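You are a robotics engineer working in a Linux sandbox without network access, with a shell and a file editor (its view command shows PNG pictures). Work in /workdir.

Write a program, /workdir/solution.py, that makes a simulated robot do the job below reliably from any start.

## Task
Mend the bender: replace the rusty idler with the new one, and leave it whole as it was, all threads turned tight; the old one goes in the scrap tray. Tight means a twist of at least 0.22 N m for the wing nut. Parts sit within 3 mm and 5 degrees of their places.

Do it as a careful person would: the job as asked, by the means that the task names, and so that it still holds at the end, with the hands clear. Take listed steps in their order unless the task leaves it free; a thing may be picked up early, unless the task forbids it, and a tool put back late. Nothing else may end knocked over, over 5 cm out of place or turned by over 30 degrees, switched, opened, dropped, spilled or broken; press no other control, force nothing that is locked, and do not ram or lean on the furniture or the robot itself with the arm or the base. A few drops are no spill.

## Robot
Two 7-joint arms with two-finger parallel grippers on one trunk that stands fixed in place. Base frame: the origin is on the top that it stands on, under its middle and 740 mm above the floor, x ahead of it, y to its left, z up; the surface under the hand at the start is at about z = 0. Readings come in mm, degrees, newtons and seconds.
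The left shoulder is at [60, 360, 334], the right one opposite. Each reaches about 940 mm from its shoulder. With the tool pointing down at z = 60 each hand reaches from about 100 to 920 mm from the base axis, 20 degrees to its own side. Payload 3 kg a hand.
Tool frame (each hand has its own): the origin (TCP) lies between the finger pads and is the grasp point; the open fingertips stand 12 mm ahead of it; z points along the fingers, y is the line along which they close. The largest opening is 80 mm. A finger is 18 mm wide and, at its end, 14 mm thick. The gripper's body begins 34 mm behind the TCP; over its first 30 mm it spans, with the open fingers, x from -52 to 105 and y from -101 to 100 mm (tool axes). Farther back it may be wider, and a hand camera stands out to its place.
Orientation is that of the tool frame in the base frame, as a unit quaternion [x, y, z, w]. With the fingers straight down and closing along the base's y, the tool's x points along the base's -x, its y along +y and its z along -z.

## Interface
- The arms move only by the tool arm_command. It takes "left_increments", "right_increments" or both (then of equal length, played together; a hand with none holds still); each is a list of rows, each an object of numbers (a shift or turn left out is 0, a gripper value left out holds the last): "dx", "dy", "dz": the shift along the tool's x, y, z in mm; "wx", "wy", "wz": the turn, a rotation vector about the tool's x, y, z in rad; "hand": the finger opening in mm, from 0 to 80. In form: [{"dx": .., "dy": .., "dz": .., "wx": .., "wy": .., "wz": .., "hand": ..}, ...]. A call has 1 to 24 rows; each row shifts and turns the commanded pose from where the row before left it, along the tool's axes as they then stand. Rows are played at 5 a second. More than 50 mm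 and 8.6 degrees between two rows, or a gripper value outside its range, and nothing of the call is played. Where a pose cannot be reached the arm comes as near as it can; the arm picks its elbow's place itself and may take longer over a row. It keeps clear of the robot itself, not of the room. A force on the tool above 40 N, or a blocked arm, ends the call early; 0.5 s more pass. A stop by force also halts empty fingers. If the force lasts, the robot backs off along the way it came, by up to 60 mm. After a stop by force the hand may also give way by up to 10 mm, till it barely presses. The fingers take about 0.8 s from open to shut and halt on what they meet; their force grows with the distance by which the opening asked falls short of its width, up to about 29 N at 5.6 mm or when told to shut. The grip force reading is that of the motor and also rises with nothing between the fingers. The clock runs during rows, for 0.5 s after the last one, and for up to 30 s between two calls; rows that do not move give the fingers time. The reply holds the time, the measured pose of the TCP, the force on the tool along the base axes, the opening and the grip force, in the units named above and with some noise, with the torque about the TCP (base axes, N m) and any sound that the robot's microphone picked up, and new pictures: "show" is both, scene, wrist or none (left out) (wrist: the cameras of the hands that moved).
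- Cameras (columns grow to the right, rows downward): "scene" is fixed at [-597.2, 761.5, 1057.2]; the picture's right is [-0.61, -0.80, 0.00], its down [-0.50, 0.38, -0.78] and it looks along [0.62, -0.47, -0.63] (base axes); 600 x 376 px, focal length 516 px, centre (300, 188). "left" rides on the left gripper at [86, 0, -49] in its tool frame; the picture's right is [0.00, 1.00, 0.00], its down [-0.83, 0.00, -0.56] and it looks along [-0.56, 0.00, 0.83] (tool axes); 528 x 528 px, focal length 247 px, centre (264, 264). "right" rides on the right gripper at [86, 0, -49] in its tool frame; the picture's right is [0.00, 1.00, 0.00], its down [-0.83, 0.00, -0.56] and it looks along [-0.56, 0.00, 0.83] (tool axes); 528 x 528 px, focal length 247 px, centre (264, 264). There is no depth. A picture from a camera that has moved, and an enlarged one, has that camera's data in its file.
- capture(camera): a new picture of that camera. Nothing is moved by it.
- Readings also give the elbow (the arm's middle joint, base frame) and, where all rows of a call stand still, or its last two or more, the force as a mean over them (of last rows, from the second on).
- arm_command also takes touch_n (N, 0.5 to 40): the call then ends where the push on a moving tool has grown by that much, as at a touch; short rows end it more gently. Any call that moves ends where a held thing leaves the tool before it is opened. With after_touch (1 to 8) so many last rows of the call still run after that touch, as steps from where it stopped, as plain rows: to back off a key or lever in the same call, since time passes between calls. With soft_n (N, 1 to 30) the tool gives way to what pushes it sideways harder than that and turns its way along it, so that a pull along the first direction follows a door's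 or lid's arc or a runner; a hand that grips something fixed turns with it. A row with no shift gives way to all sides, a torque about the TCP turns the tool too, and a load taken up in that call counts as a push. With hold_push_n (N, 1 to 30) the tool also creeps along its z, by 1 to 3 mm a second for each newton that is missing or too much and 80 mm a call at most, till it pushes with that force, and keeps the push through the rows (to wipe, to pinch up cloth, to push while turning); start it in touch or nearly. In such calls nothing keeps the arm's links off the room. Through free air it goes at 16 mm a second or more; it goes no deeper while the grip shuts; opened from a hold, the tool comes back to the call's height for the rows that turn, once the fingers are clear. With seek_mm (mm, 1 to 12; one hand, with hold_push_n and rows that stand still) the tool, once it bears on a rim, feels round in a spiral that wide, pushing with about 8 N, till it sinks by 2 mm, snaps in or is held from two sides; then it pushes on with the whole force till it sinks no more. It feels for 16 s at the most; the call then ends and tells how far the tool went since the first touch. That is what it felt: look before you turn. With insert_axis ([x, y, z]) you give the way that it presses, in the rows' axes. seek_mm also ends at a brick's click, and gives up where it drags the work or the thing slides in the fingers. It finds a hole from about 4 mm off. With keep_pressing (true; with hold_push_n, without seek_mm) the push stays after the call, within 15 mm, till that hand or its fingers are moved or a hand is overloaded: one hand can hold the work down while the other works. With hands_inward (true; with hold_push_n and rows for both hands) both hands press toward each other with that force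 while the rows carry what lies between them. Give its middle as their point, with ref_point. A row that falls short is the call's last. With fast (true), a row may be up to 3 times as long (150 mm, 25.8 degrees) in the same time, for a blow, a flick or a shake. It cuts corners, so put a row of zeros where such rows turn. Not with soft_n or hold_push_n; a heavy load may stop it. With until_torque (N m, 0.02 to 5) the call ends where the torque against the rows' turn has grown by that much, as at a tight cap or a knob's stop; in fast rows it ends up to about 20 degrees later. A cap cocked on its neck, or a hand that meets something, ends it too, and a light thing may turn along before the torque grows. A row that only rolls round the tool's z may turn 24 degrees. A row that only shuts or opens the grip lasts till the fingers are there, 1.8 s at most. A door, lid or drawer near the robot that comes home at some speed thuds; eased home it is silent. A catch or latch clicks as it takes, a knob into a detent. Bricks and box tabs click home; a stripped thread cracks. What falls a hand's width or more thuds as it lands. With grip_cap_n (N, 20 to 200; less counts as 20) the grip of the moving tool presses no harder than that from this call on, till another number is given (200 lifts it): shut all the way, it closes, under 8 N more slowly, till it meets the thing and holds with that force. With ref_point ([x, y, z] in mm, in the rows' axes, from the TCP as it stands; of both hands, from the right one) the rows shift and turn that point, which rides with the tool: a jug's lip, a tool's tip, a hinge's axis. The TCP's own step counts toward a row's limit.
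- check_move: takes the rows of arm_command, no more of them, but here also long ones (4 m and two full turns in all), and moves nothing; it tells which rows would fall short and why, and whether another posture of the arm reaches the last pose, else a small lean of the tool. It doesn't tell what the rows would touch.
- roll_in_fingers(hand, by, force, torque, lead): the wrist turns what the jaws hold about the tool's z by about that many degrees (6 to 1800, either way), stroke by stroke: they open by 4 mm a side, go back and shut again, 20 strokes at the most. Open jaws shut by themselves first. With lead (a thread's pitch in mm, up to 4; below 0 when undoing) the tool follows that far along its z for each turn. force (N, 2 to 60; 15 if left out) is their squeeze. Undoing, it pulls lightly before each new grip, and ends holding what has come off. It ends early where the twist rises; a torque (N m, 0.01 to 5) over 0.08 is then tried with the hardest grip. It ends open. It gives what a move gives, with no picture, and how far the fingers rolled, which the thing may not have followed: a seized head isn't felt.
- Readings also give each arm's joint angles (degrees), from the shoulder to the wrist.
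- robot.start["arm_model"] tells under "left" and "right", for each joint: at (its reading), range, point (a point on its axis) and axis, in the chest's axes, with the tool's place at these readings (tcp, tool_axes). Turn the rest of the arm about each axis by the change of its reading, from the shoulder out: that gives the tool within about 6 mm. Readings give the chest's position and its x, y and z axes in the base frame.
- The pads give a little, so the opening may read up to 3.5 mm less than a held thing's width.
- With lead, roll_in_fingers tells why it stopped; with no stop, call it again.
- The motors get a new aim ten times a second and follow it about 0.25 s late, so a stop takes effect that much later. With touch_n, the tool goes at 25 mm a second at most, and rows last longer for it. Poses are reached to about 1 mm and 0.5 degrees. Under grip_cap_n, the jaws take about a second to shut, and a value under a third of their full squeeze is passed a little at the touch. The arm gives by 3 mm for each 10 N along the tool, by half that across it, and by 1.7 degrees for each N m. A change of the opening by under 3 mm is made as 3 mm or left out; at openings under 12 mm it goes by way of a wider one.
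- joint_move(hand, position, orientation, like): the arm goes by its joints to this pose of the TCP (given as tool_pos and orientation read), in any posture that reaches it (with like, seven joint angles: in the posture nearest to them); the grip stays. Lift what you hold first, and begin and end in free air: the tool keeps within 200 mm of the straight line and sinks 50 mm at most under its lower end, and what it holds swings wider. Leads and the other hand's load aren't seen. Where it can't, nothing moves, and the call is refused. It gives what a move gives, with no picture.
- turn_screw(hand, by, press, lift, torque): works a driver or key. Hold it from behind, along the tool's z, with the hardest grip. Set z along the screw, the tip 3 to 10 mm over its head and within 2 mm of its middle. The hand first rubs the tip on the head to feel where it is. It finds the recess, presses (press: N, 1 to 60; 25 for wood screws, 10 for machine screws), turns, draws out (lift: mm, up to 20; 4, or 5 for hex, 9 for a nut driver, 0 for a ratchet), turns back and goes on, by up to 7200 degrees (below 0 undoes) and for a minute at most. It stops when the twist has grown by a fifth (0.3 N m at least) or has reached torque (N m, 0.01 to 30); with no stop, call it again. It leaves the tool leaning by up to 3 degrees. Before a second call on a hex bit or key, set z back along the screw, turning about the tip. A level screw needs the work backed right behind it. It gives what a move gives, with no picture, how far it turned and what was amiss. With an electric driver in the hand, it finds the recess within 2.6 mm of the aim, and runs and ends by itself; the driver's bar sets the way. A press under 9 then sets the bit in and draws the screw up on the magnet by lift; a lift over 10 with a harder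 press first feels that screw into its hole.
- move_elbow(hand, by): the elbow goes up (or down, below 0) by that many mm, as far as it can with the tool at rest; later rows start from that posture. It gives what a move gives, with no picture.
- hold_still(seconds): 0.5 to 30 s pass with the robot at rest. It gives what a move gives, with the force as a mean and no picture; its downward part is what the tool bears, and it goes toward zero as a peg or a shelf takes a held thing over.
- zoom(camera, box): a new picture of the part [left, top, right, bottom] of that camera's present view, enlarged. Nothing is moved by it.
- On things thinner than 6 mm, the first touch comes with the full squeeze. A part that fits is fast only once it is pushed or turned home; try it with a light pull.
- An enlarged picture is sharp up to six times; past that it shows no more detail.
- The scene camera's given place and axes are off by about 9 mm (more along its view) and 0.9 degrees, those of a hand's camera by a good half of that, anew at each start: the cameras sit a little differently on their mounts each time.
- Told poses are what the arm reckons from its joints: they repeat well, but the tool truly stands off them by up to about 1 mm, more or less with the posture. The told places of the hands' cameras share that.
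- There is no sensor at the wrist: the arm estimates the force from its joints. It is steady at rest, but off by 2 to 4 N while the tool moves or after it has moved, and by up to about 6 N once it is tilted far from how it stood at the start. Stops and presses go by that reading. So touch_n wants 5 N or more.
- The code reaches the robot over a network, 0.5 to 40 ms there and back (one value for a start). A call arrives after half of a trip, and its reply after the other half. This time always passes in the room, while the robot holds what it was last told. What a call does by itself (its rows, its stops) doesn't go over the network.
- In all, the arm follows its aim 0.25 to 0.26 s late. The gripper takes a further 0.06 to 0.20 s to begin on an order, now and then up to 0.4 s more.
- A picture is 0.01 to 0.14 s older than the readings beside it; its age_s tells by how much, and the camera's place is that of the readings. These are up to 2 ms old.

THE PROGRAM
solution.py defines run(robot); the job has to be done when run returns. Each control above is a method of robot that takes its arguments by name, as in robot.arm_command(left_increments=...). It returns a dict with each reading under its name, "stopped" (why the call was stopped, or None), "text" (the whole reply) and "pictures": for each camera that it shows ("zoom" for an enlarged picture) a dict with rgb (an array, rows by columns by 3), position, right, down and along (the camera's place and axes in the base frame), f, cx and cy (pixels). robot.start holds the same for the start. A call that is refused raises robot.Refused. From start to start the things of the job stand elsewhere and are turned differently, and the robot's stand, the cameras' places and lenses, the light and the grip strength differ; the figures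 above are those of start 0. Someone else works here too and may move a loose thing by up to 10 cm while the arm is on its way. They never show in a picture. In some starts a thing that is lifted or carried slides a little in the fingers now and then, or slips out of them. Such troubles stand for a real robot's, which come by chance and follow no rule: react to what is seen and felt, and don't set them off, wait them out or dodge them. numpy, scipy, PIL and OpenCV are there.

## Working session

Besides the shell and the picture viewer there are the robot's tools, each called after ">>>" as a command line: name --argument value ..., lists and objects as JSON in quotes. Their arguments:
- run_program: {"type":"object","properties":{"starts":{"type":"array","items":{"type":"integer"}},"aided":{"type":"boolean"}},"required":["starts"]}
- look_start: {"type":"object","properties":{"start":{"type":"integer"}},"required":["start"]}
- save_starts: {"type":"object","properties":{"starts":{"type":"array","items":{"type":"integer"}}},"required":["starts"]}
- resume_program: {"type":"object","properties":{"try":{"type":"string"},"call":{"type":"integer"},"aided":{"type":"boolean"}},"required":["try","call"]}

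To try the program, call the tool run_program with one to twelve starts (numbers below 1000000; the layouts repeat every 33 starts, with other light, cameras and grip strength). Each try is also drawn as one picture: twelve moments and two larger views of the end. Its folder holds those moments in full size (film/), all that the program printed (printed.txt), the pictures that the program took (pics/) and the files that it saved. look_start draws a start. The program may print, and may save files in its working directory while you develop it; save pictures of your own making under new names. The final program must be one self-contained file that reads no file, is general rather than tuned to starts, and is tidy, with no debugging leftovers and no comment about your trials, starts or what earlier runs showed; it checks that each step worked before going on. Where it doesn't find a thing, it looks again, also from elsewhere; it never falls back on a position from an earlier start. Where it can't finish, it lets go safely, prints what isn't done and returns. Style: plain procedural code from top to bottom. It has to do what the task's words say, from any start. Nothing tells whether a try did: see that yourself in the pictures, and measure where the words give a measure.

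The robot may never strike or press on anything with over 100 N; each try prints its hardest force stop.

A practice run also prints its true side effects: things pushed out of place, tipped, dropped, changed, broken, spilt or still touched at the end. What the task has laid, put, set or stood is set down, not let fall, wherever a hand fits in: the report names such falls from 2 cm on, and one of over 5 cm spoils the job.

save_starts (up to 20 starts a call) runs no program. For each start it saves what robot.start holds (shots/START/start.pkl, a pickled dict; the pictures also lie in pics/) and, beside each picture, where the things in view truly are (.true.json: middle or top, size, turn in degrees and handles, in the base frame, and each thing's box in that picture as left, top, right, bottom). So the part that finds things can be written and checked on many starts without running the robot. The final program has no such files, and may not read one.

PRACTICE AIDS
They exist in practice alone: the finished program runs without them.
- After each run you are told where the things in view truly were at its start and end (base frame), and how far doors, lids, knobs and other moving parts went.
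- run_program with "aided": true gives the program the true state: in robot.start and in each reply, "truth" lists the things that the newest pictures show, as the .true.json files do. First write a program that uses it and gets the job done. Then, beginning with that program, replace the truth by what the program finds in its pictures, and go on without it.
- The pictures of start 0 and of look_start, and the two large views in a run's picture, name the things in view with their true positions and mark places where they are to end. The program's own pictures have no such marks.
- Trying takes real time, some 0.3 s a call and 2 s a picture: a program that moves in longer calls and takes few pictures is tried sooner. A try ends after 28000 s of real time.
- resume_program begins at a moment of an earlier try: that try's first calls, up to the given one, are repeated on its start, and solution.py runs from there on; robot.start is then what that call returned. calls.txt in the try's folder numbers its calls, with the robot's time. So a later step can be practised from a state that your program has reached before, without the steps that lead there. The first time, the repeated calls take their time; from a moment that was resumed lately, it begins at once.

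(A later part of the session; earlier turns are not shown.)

```bash
cd /workdir && cat src/30_see.py src/35_find.py
```

```text
# ---------------------------------------------------------------- seeing

def ramp(values, low, high):
    return np.clip((values - low) / (high - low), 0, 1)


def colour_maps(rgb, hand):
    """How much each pixel looks like each material, judged against the wood of the bench."""
    logs = np.log(cv2.GaussianBlur(rgb.astype(np.float32), (0, 0), 0.7) + 8)
    tones = np.dstack([logs[..., 0] - logs[..., 1], logs[..., 2] - logs[..., 1], logs.mean(axis=2)])
    if hand not in state["wood"]:
        state["wood"][hand] = np.median(tones[(np.abs(tones[..., 0] - 0.2) < 0.2) & (tones[..., 1] < -0.15)], axis=0)
    redder, bluer, lighter = np.moveaxis(tones - state["wood"][hand], 2, 0)
    teal, pale, warm = ramp(-redder, 0.22, 0.45), ramp(bluer - redder, 0.1, 0.26), ramp(redder, 0.1, 0.28)
    grey = pale * (1 - teal)
    return dict(teal=teal, print=pale, red=ramp(redder, 0.46, 0.68), warm=warm,
                rust=warm * ramp(-bluer, -0.08, -0.02), steel=grey * ramp(lighter, -1.1, -0.8),
                black=grey * ramp(-lighter, 0.3, 0.7), wood=(1 - pale) * (1 - warm) * ramp(lighter, -0.9, -0.6))


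def project(view, points):
    """Pixels of points of the base frame, allowing for how the camera really sits on its mount."""
    mount = state["mount"][view["hand"]]
    local = (points - view["position"]) @ np.array([view["right"], view["down"], view["along"]]).T - mount[:3]
    local = local @ Rotation.from_rotvec(mount[3:], degrees=True).as_matrix()
    return local[..., :2] / np.maximum(local[..., 2:], 1) * view["f"] + [view["cx"], view["cy"]]


def sample(image, pixels):
    """Values of an image at an array (rows, columns, 2) of pixels; NaN outside it."""
    return cv2.remap(image, (pixels - 0.5).astype(np.float32), None, cv2.INTER_LINEAR,
                     borderMode=cv2.BORDER_CONSTANT, borderValue=np.nan)


def view_of(picture, hand):
    """A picture with its colour maps, which are NaN where the hand itself is in the way."""
    view = dict(picture, hand=hand)
    tcp, axes = tool_frame(hand)
    half = reading(hand, "width") / 2
    finger = np.array([[x, half + y, z] for x in (-11, 11) for y, z in ((-2, 14), (15, 14), (28, -20), (28, -34), (-2, -34))])
    body = np.array([[x, y, z] for x in (-20, 22) for y in (-102, 102) for z in (-33, -70)])
    hidden = np.zeros(picture["rgb"].shape[:2], np.uint8)
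    for corners in (finger, finger * [1, -1, 1], body):
        cv2.fillConvexPoly(hidden, cv2.convexHull(project(view, tcp + corners @ axes.T).astype(np.int32)), 1)
    view["maps"] = {colour: np.where(hidden, np.nan, values).astype(np.float32)
                    for colour, values in colour_maps(picture["rgb"], hand).items()}
    return view


def photograph(hand, spot=None, radius=0):
    """A view from a hand's camera; with a spot, enlarged to what lies within the radius of it."""
    camera = dict(state["robot"].capture(camera=hand)["pictures"][hand], hand=hand)
    if spot is None:
        return view_of(camera, hand)
    half = min(radius * camera["f"] / np.linalg.norm(spot - camera["position"]), camera["cx"])
    middle = np.clip(project(camera, spot), half, 2 * camera["cx"] - half)
    box = np.r_[middle - half, middle + half].astype(int).tolist()
    return view_of(state["robot"].zoom(camera=hand, box=box)["pictures"]["zoom"], hand)


@cache
def marks(kind, roll, step):
    """Points just inside and just outside a thing's outline from above, in its own axes.

    Steel and black paint show their colour only on top, since their sides mirror the bench.
    """
    if kind == "leaflet":
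        rims = [[(y, gap) for y in range(-200, 201, 16)] + [(y, z) for y in (gap - 210, 210 - gap) for z in range(0, 150, 12)]
                for gap in (step / 2, 1.5 * step, -step / 2, -1.5 * step)]
        points = np.array([[(LEAFLET_SLOPE * z - 97, y, z) if z >= 0 else (z - 97, y, 0) for y, z in rim] for rim in rims])
        return np.vstack(points[:2]), np.vstack(points[2:])
    axes = Rotation.from_euler("X", roll, degrees=True).as_matrix()
    corners = np.vstack(SHAPES[kind]) @ axes.T
    lows, highs = corners.min(axis=0), corners.max(axis=0)
    spans = [step * np.arange(low // step - 2, high // step + 4) for low, high in zip(lows[:2], highs[:2])]
    grid = np.stack(np.meshgrid(*spans, np.arange(lows[2], highs[2] + 0.1), indexing="ij"), -1)
    solid = fills(kind, grid @ axes) & (np.linalg.norm(grid @ axes[:, :2], axis=-1) >= BORES.get(kind, 0))
    covered = solid.any(axis=2)
    gap, nearest = distance_transform_edt(~covered, return_indices=True)
    levels = [np.where(solid, grid[..., 2], -999).max(axis=2), np.where(solid, grid[..., 2], 999).min(axis=2)]
    sheets = [np.dstack([grid[:, :, 0, :2], level[tuple(nearest)]]) @ axes
              for level in levels[:1 if COLOURS[kind] in GREYS else 2]]
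    bands = covered & (distance_transform_edt(covered) <= 2), ~covered & (gap <= 2)
    return tuple(np.vstack([sheet[band] for sheet in sheets]) for band in bands)


def colour_of(name):
    return COLOURS.get(name, COLOURS[kind_of(name)])


def views_needed(kind):
    return 1 if kind in ("tray", "leaflet") else 2


def match(views, name, guesses, step):
    """How well a thing shows at each of these places, from 0 to 1, in the one or two views that show it best."""
    kind, colour = kind_of(name), colour_of(name)
    turns = Rotation.from_euler("Z", guesses[:, 3:4], degrees=True).as_matrix()
    origin, axes = frame_of(name, guesses[0] * [0, 0, 1, 0, 1, 1])
    shares = []
    for least_seen, points in zip((0.7, 0.02), marks(kind, guesses[0, 4], step)):
        points = np.random.default_rng(0).permutation(points)[:80 if len(guesses) > 500 else 500] @ axes.T
        points = np.swapaxes(turns @ points.T, 1, 2) + guesses[:, None, :3] + [0, 0, origin[2] - guesses[0, 2]]
        values = np.array([sample(view["maps"][colour], project(view, points)) for view in views])
        shares.append(np.nansum(values, axis=2) / np.maximum(np.isfinite(values).sum(axis=2), least_seen * values.shape[2]))
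    inside, outside = shares
    return np.sort(np.sqrt(inside) * (inside - outside), axis=0)[-views_needed(kind):].mean(axis=0)


def refine(views, name, place, reach):
    """The best place for a thing within about `reach` of a first guess, and its score."""
    kind = kind_of(name)
    step, radius = GRAINS[kind], np.linalg.norm(marks(kind, place[4], GRAINS[kind])[0][:, :2], axis=1).max()
    turns = (0,) if kind in ROUND and place[4] % 180 == 0 else (-2, -1, 0, 1, 2)
    moves = np.array([[x, y, 0, turn * 57 / radius, 0, 0] for x in range(-2, 3) for y in range(-2, 3) for turn in turns])
    for grain, span, finest in ((3 * step, reach, step), (step, min(reach, 5 * step), 0.15 * step)):
        while span > finest:
            guesses = place + moves * span / 2
            scores = match(views, name, guesses, grain)
            place, span = guesses[scores.argmax()], span * 0.6
    return place, scores.max()


def find(views, name, allowed, floors=None, yaws=None):
    """The best places for a thing on the allowed cells of the map, with their scores.

    floors tells how high the thing would rest on each cell.
    """
    kind, step = kind_of(name), 3 * GRAINS[kind_of(name)]
    stride = max(int(step / MAP_CELL), 1)
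    spots = map_points(0 if floors is None else floors)[::stride, ::stride]
    found = []
    for roll, lean in RESTS.get(kind, [(0, 0)]):
        origin, axes = frame_of(name, np.array([0, 0, 0, 0, roll, lean]))
        inner = origin + marks(kind, roll, step)[0] @ axes.T
        radii = np.linalg.norm(inner[:, :2], axis=1)
        seen = [sample(view["maps"][colour_of(name)], project(view, spots + [0, 0, inner[radii.argmin(), 2]])) > 0.4 for view in views]
        near = sum(distance_transform_edt(~shown) * stride * MAP_CELL < radii.min() + 2 * step for shown in seen)
        turns = [0] if kind in ROUND and roll % 180 == 0 else np.arange(*(yaws or (0, 360)), 80 * step / radii.max())
        guesses = np.array([[*spot, turn, roll, lean] for spot in spots[allowed[::stride, ::stride] & (near >= min(len(views), views_needed(kind)))] for turn in turns])
        if len(guesses):
            scores = np.concatenate([match(views, name, batch, step) for batch in np.array_split(guesses, len(guesses) // 4000 + 1)])
            for _ in range(4):
                best = guesses[scores.argmax()]
                found.append(refine(views, name, best, 1.7 * step))
                scores[(np.linalg.norm(guesses[:, :2] - best[:2], axis=1) < 3 * step) & (np.abs(wrap(guesses[:, 3] - best[3])) < 45)] = -1
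    return found


def base_edges(view):
    """Points on the outline of the bender's base in a view, with the outward directions in pixels."""
    corners = SHAPES["bender"][0]
    place = places["bender"]
    hull = corners[ConvexHull(project(view, placed(corners, place))).vertices]
    points, normals = [], []
    for first, second in zip(hull, np.roll(hull, -1, axis=0)):
        if first[2] == second[2]:
            along = np.subtract(*project(view, placed(np.array([second, first]), place)))
            points += list(np.linspace(first, second, 44)[3:-3])
            normals += [np.array([along[1], -along[0]]) / np.linalg.norm(along)] * 38
    return np.array(points), np.array(normals)


def fit_bender(views):
    """Fit the bender's place, and the seat of the right camera with it, to the edges of its base. Returns their scatter."""
    for reach in (14, 7, 4, 3):
        offsets = np.arange(-reach - 2, reach + 2.1, 0.25)
        seen = []
        for view in views:
            points, normals = base_edges(view)
            lines = project(view, placed(points, places["bender"]))[:, None] + offsets[:, None] * normals[:, None]
            red = sample(cv2.GaussianBlur(view["rgb"][..., 0].astype(np.float32), (0, 0), 0.6), lines)
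            teal = sample(view["maps"]["teal"], lines)
            rise = np.nan_to_num((red[:, 10:-6] - red[:, 6:-10]) * (teal[:, :-16] > 0.3) * (teal[:, 16:] < 0.3))
            clear = rise.max(axis=1) > 8
            pixels = lines[np.arange(len(lines)), rise.argmax(axis=1) + 8]
            seen.append((view, points[clear], normals[clear], pixels[clear]))

        def misfit(values):
            places["bender"][[0, 1, 3]], state["mount"]["right"] = values[:3], values[3:9]
            gaps = [((project(view, placed(points, places["bender"])) - pixels) * normals).sum(axis=1) + values[9]
                    for view, points, normals, pixels in seen]
            return np.concatenate([*gaps, values[3:] / [5, 5, 5, 0.5, 0.5, 0.5, 0.3]])

        first = np.r_[places["bender"][[0, 1, 3]], state["mount"]["right"], 0]
        result = least_squares(misfit, first, loss="cauchy", f_scale=reach / 8)
        gaps = misfit(result.x)
    return np.median(np.abs(gaps)) if len(gaps) > 150 else np.inf


def silhouette(view, solids, paints=repeat(1)):
    """A shrunk view with these solids painted into it, one over the other."""
    mask = np.zeros(np.round(np.array(view["rgb"].shape[:2]) * SHRINK).astype(int), np.uint8)
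    pixels = (project(view, np.vstack(solids)) * SHRINK * 16 - 8).clip(-1e5, 1e5).astype(np.int32)
    for corners, paint in zip(np.split(pixels, np.cumsum([len(solid) for solid in solids[:-1]])), paints):
        cv2.fillConvexPoly(mask, cv2.convexHull(corners), paint, shift=4)
    return mask


def evidence(view, name):
    """For each pixel of a view, from -1 to 1, whether it shows a part; at most 0 where a known thing looks the same."""
    colour = colour_of(name)
    known = [(placed(solid, places["bender"]), paint) for solids, paint in ((PAINTED, "teal"), (FITTINGS, "steel")) for solid in solids]
    known += [(solid, colour_of(other)) for other in places.keys() - {name, "bender", "leaflet"} for solid in solids_of(other, places[other])]
    solids, paints = zip(*sorted(known, key=lambda pair: pair[0][:, 2].max()))
    alike = silhouette(view, solids, [int(paint == colour or {paint, colour} == set(GREYS)) for paint in paints])
    values = cv2.resize(2 * view["maps"][colour] - 1, alike.shape[::-1], interpolation=cv2.INTER_AREA)
    values = np.where(cv2.dilate(alike, np.ones((5, 5))), np.minimum(values, 0), values)
    return np.nan_to_num(values * (1 - silhouette(view, solids_of("leaflet", places["leaflet"]))))


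def overlap(views, clues, kind, origin, axes):
    """The evidence that a part's silhouettes cover, and their area, in pixels."""
    solids = [origin + solid @ axes.T for solid in SHAPES[kind]]
    total = np.zeros(2)
    for view, clue in zip(views, clues):
        mask = silhouette(view, solids)
        mouths = [origin + prism(disc(x, y, radius), z) @ axes.T for x, y, z, radius, side in HOLES.get(kind, ())
                  if side * (view["position"] - origin) @ axes[:, 2] > 0]
        if mouths:
            mask &= 1 - silhouette(view, mouths)
        total += np.array([cv2.mean(clue, mask)[0], 1]) * cv2.countNonZero(mask)
    return total


@cache
def middle_of(kind):
    corners = np.vstack(SHAPES[kind])
    return (corners.min(axis=0) + corners.max(axis=0)) / 2


@cache
def radius_of(kind):
    return np.linalg.norm(np.vstack(SHAPES[kind]) - middle_of(kind), axis=1).max()


def climb(views, name, guesses, free):
    """Shift and turn guesses (middle, axes) at random, keeping what covers more evidence; only if free do they tip.

    A part has to rest on what lies under it. Returns the best guess after the evidence that it covers and its area.
    """
    kind, random = kind_of(name), np.random.default_rng(0)
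    clues, heights = [evidence(view, name) for view in views], height_map(without=[name, "leaflet"], margin=2)

    def rated(middle, axes):
        points = middle + (body_points(kind) - middle_of(kind)) @ axes.T
        floors, lowest = height_at(heights, points), points[:, 2].min()
        middle = middle + [0, 0, np.clip(lowest, min(floors.min(), 12), min(floors.max() + 2, 105)) - lowest]
        return overlap(views, clues, kind, middle - axes @ middle_of(kind), axes) * (kind != "plate" or axes[2, 2] > 0), middle, axes

    best = [rated(*guess) for guess in guesses]
    for keep, tries, size in ((24, 40, 0.25), (10, 80, 0.15), (4, 120, 0.07), (2, 150, 0.025)):
        best = sorted(best, key=lambda entry: -entry[0][0])[:keep]
        for index, _ in product(range(len(best)), range(tries)):
            step = random.normal(size=6) * size * (random.random(6) < 0.5) * [1, 1, 1, free, free, 1]
            _, middle, axes = best[index]
            trial = rated(middle + step[:3] * radius_of(kind) / 2, Rotation.from_rotvec(step[3:]).as_matrix() @ axes)
            best[index] = max(best[index], trial, key=lambda entry: entry[0][0])
    return max(best, key=lambda entry: entry[0][0])


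def fit_part(views, name, spot):
    """The place, in any attitude, at which a part near a spot best fits close views, and its score up to 1."""
    kind = kind_of(name)
    rests = [frame_of(name, np.array([0, 0, 0, yaw, *rest]))[1] for rest in RESTS[kind] for yaw in range(0, 360, 15)]
    upright_fit = climb(views, name, [(spot, axes) for axes in rests[:24]], False)
    anyhow = [(spot, axes) for axes in (*rests, *Rotation.random(300, random_state=0).as_matrix())]
    free_fit = climb(views, name, [upright_fit[1:], *anyhow], True)
    tipped = np.degrees(np.arccos(np.clip(free_fit[2][2] @ upright_fit[2][2], -1, 1)))
    stands = tipped < 3 or upright_fit[0][0] > free_fit[0][0] * (0.97 if tipped < 20 and kind != "plate" else 0.99)
    (covered, area), middle, axes = upright_fit if stands else free_fit
    axes = axes * [1, -1, -1] if kind == "idler" and axes[2, 2] < 0 else axes
    origin, turns = middle - axes @ middle_of(kind), Rotation.from_matrix(axes).as_euler("ZXY", degrees=True)
    lowest = origin[2] + (np.vstack(SHAPES[kind]) @ axes[2]).min()
    log('   fit %s up %.2f free %.2f' % (name, upright_fit[0][0] / max(upright_fit[0][1], 1), free_fit[0][0] / max(free_fit[0][1], 1)))
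    return np.r_[origin[:2], lowest * (lowest > 3), turns[0], RESTS[kind][0] if stands else turns[1:]], covered / max(area, 1)
# ---------------------------------------------------------------- finding things

def on_bender(x, y, z, yaw=0):
    bender = places["bender"]
    return np.r_[bender[:2] + turned([x, y], bender[3]), z, bender[3] + yaw, 0, 0]


def is_seated(name):
    return name in seats and np.abs(places[name][:2] - seats[name][:2]).max() < 0.01


def views_from(choices, *zoom):
    """A view by the right hand for each list of poses, from the first of them that is clear and that it gets to."""
    views, (heights, points) = [], load_and_hand()
    for poses in choices:
        for pose in np.array(poses, float):
            try:
                arrived = clearance(heights, points, [pose]) > 20 and travel("right", pose)
            except Setback as setback:
                print(setback)
                log('SETBACK view', setback)
                continue
            if arrived:
                if reading("right", "width") < 75:
                    spread("right", 80)
                views.append(photograph("right", *zoom))
                break
    return views


def views_of(spot, radius=None):
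    """Views of a spot from three sides: from close above it or, where the hand cannot get there, from farther off.

    With a radius they are more aslant, and enlarged to what lies within it.
    """
    inward = (HUBS["right"][1] - spot[:2]) / max(np.linalg.norm(HUBS["right"][1] - spot[:2]), 200)
    stands = [np.r_[spot[:2] + away * inward, z] for away, z in ((0, 195), (0, 260), (70, 220), (70, 290), (140, 340), (210, 400))]
    ahead, turns, zoom = (-45, (-135, -25, 85), (spot, radius)) if radius else (20, (-120, -30, 60), ())
    yaws = easy_yaw("right", spot) + np.array(turns)
    return views_from([[np.r_[stand + [*turned([ahead, 0], yaw), 0], yaw, 15] for stand in stands] for yaw in yaws], *zoom)


def locate(name, views, **options):
    """Find a big thing in the views at hand or, failing that, from above one spot after another."""
    points = map_points(0)
    on_bench = (points[..., 0] > -100) & (points[..., 0] < state["bench end"])
    for spot in (None, *SEARCH_SPOTS):
        views = views if spot is None else views_of(np.array(spot))
        place, score = max(find(views, name, on_bench, **options), key=lambda pair: pair[1], default=(None, 0))
        if name in places and match(views, name, places[name][None], GRAINS[name])[0] > max(score - 0.15, 0.2):
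            return
        log('locate', name, place, '%.2f' % score)
        if score > 0.2:
            places[name] = place
            return
    raise Setback(f"the {name} is not to be seen")


def map_bench(views):
    """Find the end of the bench, the leaflet and the tray, and how far each point is from anything unknown."""
    wood = np.nan_to_num(sample(views[0]["maps"]["wood"], project(views[0], map_points(0)))) > 0.5
    rows = wood.sum(axis=1) * MAP_CELL > 100
    if not rows.any():
        raise Setback("no bare bench is to be seen")
    state["bench end"] = map_points(0)[rows, 0, 0].max()
    locate("leaflet", views, yaws=(-70, 70))
    locate("tray", views, yaws=(-90, 90))
    known = (height_map(margin=36) > 0) & (map_points(0)[..., 0] < state["bench end"] - 40)
    state["room"] = distance_transform_edt(wood | known) * MAP_CELL


def overview():
    views = views_from([[pose] for pose in OVERVIEWS])
    if not views:
        raise Setback("the right hand gets no view of the bench")
    return views


def read_bender(views):
    """Tell from close views which way the bender faces, which idler is rusty and how the crank and nuts stand."""
    if match(views, "cap", np.array([on_bender(16, 0, 92), on_bender(-16, 0, 92)]), GRAINS["cap"]).argmax():
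        places["bender"][3] += 180
    slivers = np.array([[on_bender(x, 42 * side + y, 46)[:3] for x in (-30, -32) for y in range(-6, 7)] for side in (-1, 1)])
    rust = sum(np.nansum(sample(view["maps"]["rust"], project(view, slivers)), axis=1) for view in views) / slivers.shape[1]
    log('rust', rust)
    if np.ptp(rust) < 0.25:
        raise Setback("it does not show which idler is rusty")
    side = 1 if rust[1] > rust[0] else -1
    nuts = sorted((on_bender(0, y, 53) for y in (-92, 92)), key=lambda seat: seat[1])
    seats.update({"cap": on_bender(16, 0, 92), "crank": on_bender(16, 0, 67), "plate": on_bender(16, 0, 47),
                  "near nut": nuts[0], "far nut": nuts[1],
                  "rusty idler": on_bender(-14, 42 * side, 16), "good idler": on_bender(-14, -42 * side, 16)})
    for name, period in (("crank", 360), ("near nut", 180), ("far nut", 180)):
        guesses = np.array([shifted(seats[name], yaw=yaw) for yaw in wrap(np.arange(period))])
        seats[name] = guesses[match(views, name, guesses, GRAINS[kind_of(name)]).argmax()]
    places.update({name: seat.copy() for name, seat in seats.items()})
    seats["new idler"] = seats["rusty idler"]


def survey():
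    """Find all that is on the bench, and how the right camera sits on its mount."""
    places.clear()
    for hand in SHOULDERS:
        move(hand, shifted(here(hand), z=400 - here(hand)[2]))
    stand_aside(np.array([150, 200]))
    views = overview()
    map_bench(views)
    locate("bender", views, yaws=(-90, 90))
    close = views_of(places["bender"])
    scatter = fit_bender(views + close)
    log('fit', places["bender"], state["mount"]["right"], scatter, len(close))
    if len(close) < 2 or scatter > 0.8:
        raise Setback("the bender does not show clearly")
    read_bender(close)
    map_bench(views)
    search("new idler", views + close)
    stand_aside(seats["far nut"])


def miss(name, message):
    """A part is not at the place that it was thought to have."""
    state["astray"].add(name)
    state["ruled out"].append((name, places[name].copy()))
    raise Setback(message)


def is_ruled_out(name, place):
    return any(other == name and np.all(np.abs(place - wrong)[:3] < [3, 3, 1]) for other, wrong in state["ruled out"])


def middle_at(name, place):
    origin, axes = frame_of(name, place)
    return origin + axes @ middle_of(kind_of(name))


def without_bender(view):
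    """A view in which the bender's base cannot be taken for its top plate."""
    outline = project(view, placed(PAINTED[0] * 1.03, places["bender"]))
    hidden = cv2.fillConvexPoly(np.zeros(view["rgb"].shape[:2], np.uint8), cv2.convexHull(outline.astype(np.int32)), 1)
    return dict(view, maps={"teal": np.where(hidden, np.float32("nan"), view["maps"]["teal"])})


def sightings(name, views):
    """Places where these views may show a part lying, with their scores, the likeliest first."""
    kind = kind_of(name)
    floors = height_map(without=[name], margin=0)
    points = map_points(0)[..., :2]
    for shoulder in SHOULDERS.values():
        floors[(floors == 138) & (np.linalg.norm(points - shoulder, axis=2) > 85)] = 0
    allowed = np.isin(floors, (0, 4, 6, 12, 53)) & (points[..., 0] > -120)
    for other in places.keys() - {name}:
        if colour_of(other) == colour_of(name):
            allowed &= np.linalg.norm(points - places[other][:2], axis=2) > radius_of(kind_of(other)) * (other != "bender")
    found = find([without_bender(view) for view in views] if kind == "plate" else views, name, allowed, floors)
    return sorted(found, key=lambda pair: -pair[1])


def on_its_pins(name, views):
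    """The place on its pins at which these views best show a part, and its score."""
    kind, found = kind_of(name), [(None, 0)]
    for height in HANGS[kind]:
        yaws = range(-180, 180, 2) if kind in ("nut", "crank") else [0]
        guesses = np.array([shifted(seats[name], z=height, yaw=yaw) for yaw in yaws])
        scores = match(views, name, guesses, GRAINS[kind])
        if not is_ruled_out(name, guesses[0]):
            found.append((guesses[scores.argmax()], scores.max()))
    return max(found, key=lambda pair: pair[1])


def pick_out(name, views, looked):
    """The place of a part that these views hint at, made sure of from close by; or None.

    looked lists the spots that were looked at in vain.
    """
    kind, found = kind_of(name), sightings(name, views)
    if name in places:
        seat, score = on_its_pins(name, views)
        log('   on seat', seat, '%.2f' % score)
        if score > 0.3 and (kind == "plate" or all(score > other - 0.05 for _, other in found)):
            return seat
    elif found and found[0][1] > 0.3 and not found[0][0][4]:
        return found[0][0]
    hints = [(middle_at(name, place), place, score) for place, score in found if score > 0.12]
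    if kind == "plate":
        hints.append((middle_at(name, shifted(seats[name], z=15)), None, 0))
    for spot, rough, rough_score in hints[:5]:
        if all(np.linalg.norm(spot[:2] - other[:2]) > 20 for other in looked):
            close = views_of(spot, 1.2 * radius_of(kind) + 22)
            place, score = fit_part(close, name, spot) if len(close) > 1 else (rough, rough_score)
            log('   close', len(close), spot, '%.2f' % rough_score, middle_at(name, place), '%.2f' % score, 'slope %.0f' % np.degrees(np.arccos(frame_of(name, place)[1][2, 2] - 1e-9)))
            if score > 0.3:
                return place
            looked.append(spot)
    return None


def search(name, views=()):
    """Find a loose part: in the views at hand, then round where it last was, then all over the bench."""
    looked = []
    for spot in (None, *([places[name]] if name in places else []), *SEARCH_SPOTS):
        views = views if spot is None else views_of(np.array(spot))
        place = pick_out(name, views, looked) if views else None
        if views: log('search', name, spot, len(views), place, 'TRUE', true_of(name))
        if place is not None:
            places[name] = place
            state["parked"].discard(name)
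            state["astray"].discard(name)
            return
    raise Setback(f"the {name} is not to be seen")


def look_again(hand, name):
    """Check from above that a loose part lies where it is thought to; returns the correction of its place.

    Where the hand put it down counts for more than the picture, and the left camera's seat is not known.
    """
    place = places[name]
    view = photograph(hand, middle_at(name, place), 1.2 * radius_of(kind_of(name)) + 22)
    seen, score = refine([view], name, place, 6 if hand == "right" else 16)
    change = seen - place
    log('look', name, place, change, '%.2f' % score)
    if score < 0.3 or np.abs(change[:2]).max() > (8 if hand == "right" else 18):
        miss(name, f"the {name} is not where it was")
    if hand == "left" or (name in state["parked"] and np.abs(change[:2]).max() < 2.6):
        change[:2] = 0
        change[3] *= abs(change[3]) > 4
    places[name] = place + change
    return change
```

```bash
cd /workdir && sed -n 1,290p src/40_handle.py
```

```text
# ---------------------------------------------------------------- choosing grips and spots

def bearing(hand, spot):
    """Direction of a spot from a hand's shoulder."""
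    return np.degrees(np.arctan2(*(spot[:2] - SHOULDERS[hand])[::-1]))


def easy_yaw(hand, spot):
    """The yaw at which the last joint stands in the middle of its range."""
    return bearing(hand, spot) + (45 if hand == "right" else -45)


def arm_span(hand, pose):
    """Distance from the shoulder to the wrist."""
    return np.linalg.norm(pose[:3] - 217 * tool_axes(pose)[:, 2] - np.r_[SHOULDERS[hand], 334])


def grips_for(name, hand, tilts, changes=({},)):
    """Grips on an upright part: its hold, with each of the changes to it, at each tilt and turn of the hand."""
    holds = [{"name": name, "hand": hand, "short": 0, "aside": 0, **HOLDS[kind_of(name)], **change} for change in changes]
    return [dict(hold, tilt=tilt, turn=turn) for hold in holds for tilt in tilts for turn in hold["turns"]]


def pose_at(grip, place, yaw):
    """The pose of a grip on its part at a place."""
    origin, axes = frame_of(grip["name"], place)
    pose = np.r_[origin + grip["height"] * axes[:, 2], yaw, grip["tilt"] + place[5]]
    return shifted(pose, *turned([grip["short"] * np.sign(grip["tilt"]), grip["aside"]], yaw))


def is_open(hand, pose, heights, points, lift):
    """Whether the hand has room at a pose and on its way out, and the pose has not given trouble before."""
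    failed = any(np.all(np.abs(pose - other) < [20, 20, 20, 10, 3]) for other in state["failed poses"])
    return not failed and 300 < arm_span(hand, pose) < 802 and clearance(heights, points, [pose, *backed_off(pose, lift)]) > 0


def poses_at(grip, place, heights):
    """Poses of a grip on its part at a place that clear all else, the easiest first."""
    middle = easy_yaw(grip["hand"], place)
    if grip["turn"] is None:
        yaws = middle + np.arange(-150, 151, 5)
    else:
        period = 180 if kind_of(grip["name"]) == "nut" else 360
        yaws = middle + wrap(place[3] + grip["turn"] - middle, period) + period * np.array([-1, 0, 1])
    points = hand_points(grip["opening"])
    rated = []
    for yaw in yaws[np.abs(yaws - middle) <= 150]:
        pose = pose_at(grip, place, yaw)
        if is_open(grip["hand"], pose, heights[0], points, grip["lift"]):
            roomy = [clearance(wider, points, [pose]) > 0 for wider in heights[1:]]
            rated.append((abs(yaw - middle) - 60 * sum(roomy) + 3 * max(325 - arm_span(grip["hand"], pose), 0), pose))
    return [pose for _, pose in sorted(rated, key=lambda pair: pair[0])]


def height_maps(name):
    return [height_map(without=[name], margin=margin) for margin in (2, 6, 14)]


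def in_reach(hand, pose, lift):
    raised, hover = backed_off(pose, lift)
    return bool(way_to(hand, hover, then=[raised, pose]))


def free_spots(name):
    """Places on the bare bench for a part, the handiest for the right arm first."""
    heights = height_map(without=[name], margin=28, kept=True)
    heights[state["room"] < 14] = 1
    cramped = height_map(without=[name], margin=116) > 50
    yaws = {"plate": (0, 90, 180, 270), "crank": (0, 45, 90, -45)}.get(kind_of(name), (0,))
    rated = []
    for yaw in yaws:
        origin = standing(name, 0, 0, 0, yaw)
        footprint = placed(body_points(kind_of(name)), origin)
        for x in range(150, 481, 15):
            for y in range(-450, 451, 15):
                spot = shifted(origin, x, y)
                reach = np.linalg.norm(spot[:2] - SHOULDERS["right"])
                finger_room = height_at(state["room"], spot) > 48
                if 305 < reach < 720 and finger_room and height_at(heights, spot[:3] + footprint).max() == 0:
                    crowding = sum(max(130 - np.linalg.norm(spot[:2] - place[:2]), 0)
                                   for other, place in [*places.items(), *state["kept"].items()] if other != name and place[2] < 5)
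                    rated.append((np.linalg.norm(spot[:2] - places["bender"][:2] - [130, -150])
                                  + 2 * max(340 - reach, 0) + crowding + 150 * height_at(cramped, spot), spot))
    return [spot for _, spot in sorted(rated, key=lambda pair: pair[0])]


def put_poses(grip, targets, heights):
    """Pairs of a target and a pose for it; a nut may face any way there."""
    any_way = kind_of(grip["name"]) == "nut"
    for target in targets:
        for pose in poses_at(dict(grip, turn=None if any_way else grip["turn"], aside=0), target, heights)[:2]:
            yield (np.r_[target[:3], pose[3] - grip["turn"], 0, 0] if any_way else target), pose


def choose_grip(name, targets, grips):
    """The first of the grips that serves both where the part is and at one of the targets, the roomy ones first."""
    heights = height_maps(name)
    for tight, grip in product((False, True), grips):
        sources = poses_at(grip, places[name], heights if tight else heights[1:])
        pose = next((pose for pose in sources[:12] if in_reach(grip["hand"], pose, grip["lift"])), None)
        if pose is None:
            continue
        goals = islice(put_poses(grip, targets, heights), 6)
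        if not targets or any(in_reach(grip["hand"], goal, grip["lift"]) for _, goal in goals):
            return dict(grip, pose=pose)
    return None


# ---------------------------------------------------------------- taking and putting

def descend(hand, pose, force=8, mm=3):
    """Go gently down to a pose; returns how far above it the hand came to bear on something."""
    for _ in range(3):
        if not guarded(hand, pose, mm=mm, touch_n=force):
            break
        lowest = here(hand)[2]
        guarded(hand, shifted(here(hand), z=-1.5), mm=1)
        if here(hand)[2] > lowest - 0.7:
            break
    return here(hand)[2] - pose[2]


def guarded(hand, *way, **options):
    """A move with a part in the fingers: the part has to be there afterwards."""
    stopped = move(hand, *way, **options)
    check_held()
    return stopped


def check_held():
    """Make sure that the held part is in the fingers as it was taken."""
    grip = state["held"]
    if grip and abs(reading(grip["hand"], "width") - grip["width"]) > 3:
        width = shut(grip["hand"])
        state["held"] = dict(grip, width=width) if width > 3 else None
        state["astray"].add(grip["name"])
        state["failed poses"].clear()
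        state["ruled out"].clear()
        places[grip["name"]] = np.r_[here(grip["hand"])[:2], 0, places[grip["name"]][3:]]
        raise Setback(f"the {grip['name']} slipped {'in' if state['held'] else 'out of'} the fingers")


def approach(hand, pose, lift):
    """Go to the spot from which a pose is reached; a pose that gives trouble on the way is not tried again."""
    raised, hover = backed_off(pose, lift)
    state["failed poses"].append(pose)
    arrived = travel(hand, hover, then=[raised, pose])
    state["failed poses"].pop()
    return arrived


def reach_down(hand, pose, lift):
    state["failed poses"].append(pose)
    follow(hand, [shifted(pose, z=lift)])
    if move(hand, shifted(pose, z=10), touch_n=12) or move(hand, pose, touch_n=12):
        raise Setback("the fingers met something on the way down")
    follow(hand, [pose])
    state["failed poses"].pop()


def take(grip):
    """Close the fingers on a part, after a last look at it if it stands loose."""
    name, hand, pose = grip["name"], grip["hand"], grip["pose"]
    if not approach(hand, pose, grip["lift"]):
        raise Setback(f"no way leads to the {name}")
    spread(hand, grip["opening"])
    if not is_seated(name) and is_upright(name):
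        offset = pose[:2] - places[name][:2]
        turn = look_again(hand, name)[3]
        pose = np.r_[places[name][:2] + turned(offset, turn), pose[2], pose[3] + turn, pose[4]]
    reach_down(hand, pose, grip["lift"])
    width = shut(hand)
    if width < 3 or abs(width - (grip["width"] or width)) > 2:
        miss(name, f"the fingers did not close on the {name}")
    load = load_points(name, places[name], shifted(pose, *turned([0, -grip["aside"]], pose[3])))
    state["held"] = dict(grip, width=width, load=load)
    state["parked"].discard(name)
    rep(hand, 'took ' + name)


def lift_out():
    grip = state["held"]
    hand = grip["hand"]
    raised, _ = backed_off(here(hand), grip["lift"])
    if guarded(hand, shifted(here(hand), z=14), mm=2) or guarded(hand, raised, mm=8):
        raise Setback(f"the {grip['name']} does not come free")
    rep(hand, ' lifted')


def carry_to(goals):
    """Carry the held part to just above the first of the (place, pose) pairs that a way leads to."""
    grip = state["held"]
    untwist(limit=110)
    for place, pose in islice(goals, 12):
        if approach(grip["hand"], pose, grip["lift"]):
            return place, pose
    raise Setback(f"no way leads to a place for the {grip['name']}")


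def goals_for(targets):
    return put_poses(state["held"], targets, height_maps(state["held"]["name"]))


def let_go(place):
    grip = state["held"]
    places[grip["name"]], state["held"] = place, None
    play(grip["hand"], [{"hand": grip["opening"]}])
    follow(grip["hand"], backed_off(here(grip["hand"]), grip["lift"]))


def set_down(goals):
    """Stand the held part on the bench or in the tray, at one of the (place, pose) pairs."""
    hand, name = state["held"]["hand"], state["held"]["name"]
    place, pose = carry_to(goals)
    guarded(hand, shifted(pose, z=min(here(hand)[2] - pose[2], 18)), touch_n=12)
    gap = descend(hand, shifted(pose, z=-8), force=6, mm=1.5) - 8
    rep(hand, 'set %s gap %.1f' % (name, gap))
    if gap > 18:
        state["failed poses"].append(pose)
        raise Setback(f"something lies under the {name}")
    state["parked"].add(name)
    let_go(np.r_[place[:2] + here(hand)[:2] - pose[:2], place[2:]])


def seek(hand, push=10, radius=4):
    """Feel round for the pin under the held part."""
    down = tool_frame(hand)[1].T @ [0, 0, -1]
    play(hand, [{}] * 4, hold_push_n=push, seek_mm=radius, insert_axis=down.tolist())
    rep(hand, ' seek')
    check_held()


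def wiggle(hand, swing):
    """Turn the held part to and fro, ever wider, until it sinks."""
    start = here(hand)
    for yaw in np.array([0.3, -0.3, 0.6, -0.6, 1, -1, 0]) * swing:
        for pose in subdivide(here(hand), [np.r_[here(hand)[:3], start[3] + yaw, start[4]]], 1, 8):
            guarded(hand, np.r_[here(hand)[:3], pose[3:]], degrees=min(swing / 3, 3))
            if here(hand)[2] < start[2] - 1.2:
                return


def slide_on(seat):
    """Lower the held part over its pins to its seat; where it hangs, feel for them and wiggle it."""
    hand, kind = state["held"]["hand"], kind_of(state["held"]["name"])
    _, pose = carry_to(goals_for([seat]))
    swings = {"plate": [3, 6, 12], "crank": [12, 25, 48]}.get(kind, [])
    for attempt in range(7):
        gap = descend(hand, np.r_[here(hand)[:2] if attempt else pose[:2], pose[2] - 4, here(hand)[3:]]) - 4
        rep(hand, 'slide %s gap %.1f' % (kind, gap))
        if gap < SEATED_GAPS[kind]:
            return
        if attempt % 2 == 0 and swings:
            wiggle(hand, swings.pop(0))
            rep(hand, ' wiggled')
        else:
            seek(hand)
    raise Setback(f"the {state['held']['name']} does not go onto its seat")


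def press_home():
    """Push the held cap down until it snaps."""
    for _ in range(12):
        guarded("right", shifted(here("right"), z=-2), mm=1)
        rep('right', ' press')
        if "snap" in state["reply"]["text"]:
            return
        if state["reply"]["stopped"] or reading("right", "wrist_force")[2] > 38:
            break
    raise Setback("the cap does not snap on")


def loose_poses(name):
    """Poses that pinch a part in any attitude, each with the tilt at which to put it down.

    First come those that leave it so nearly upright that it settles on its foot; the others leave it on its side.
    """
    kind, (origin, axes) = kind_of(name), frame_of(name, places[name])
    pointer = axes[:, 2] if abs(axes[2, 2]) < 0.9 else axes[:, 0]
    ends = np.arange(-30, 56, 5)
    ups = np.array([tool_axes([0, 0, 0, 0, end])[2] for end in ends])
    rated = []
    for (rank, point), turn in product(enumerate(PINCH_POINTS[kind]), range(0, 360, 15)):
        spot = origin + axes @ point
        off_easy = wrap(np.degrees(np.arctan2(pointer[1], pointer[0])) + turn - easy_yaw("right", spot))
        for tilt in range(-35, 56, 15 if turn % 90 else 5) if abs(off_easy) < 150 else ():
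            pose = np.r_[spot, easy_yaw("right", spot) + off_easy, tilt]
            rises = np.clip(ups @ (axes[:, 2] @ tool_axes(pose)), -1, 1)
            slopes = np.degrees(np.arccos(np.abs(rises) if kind == "idler" else rises))
            costs = np.where(slopes < SETTLES[kind], slopes, 60 + np.abs(slopes - 90) / 2) + 0.05 * np.abs(ends - tilt)
```

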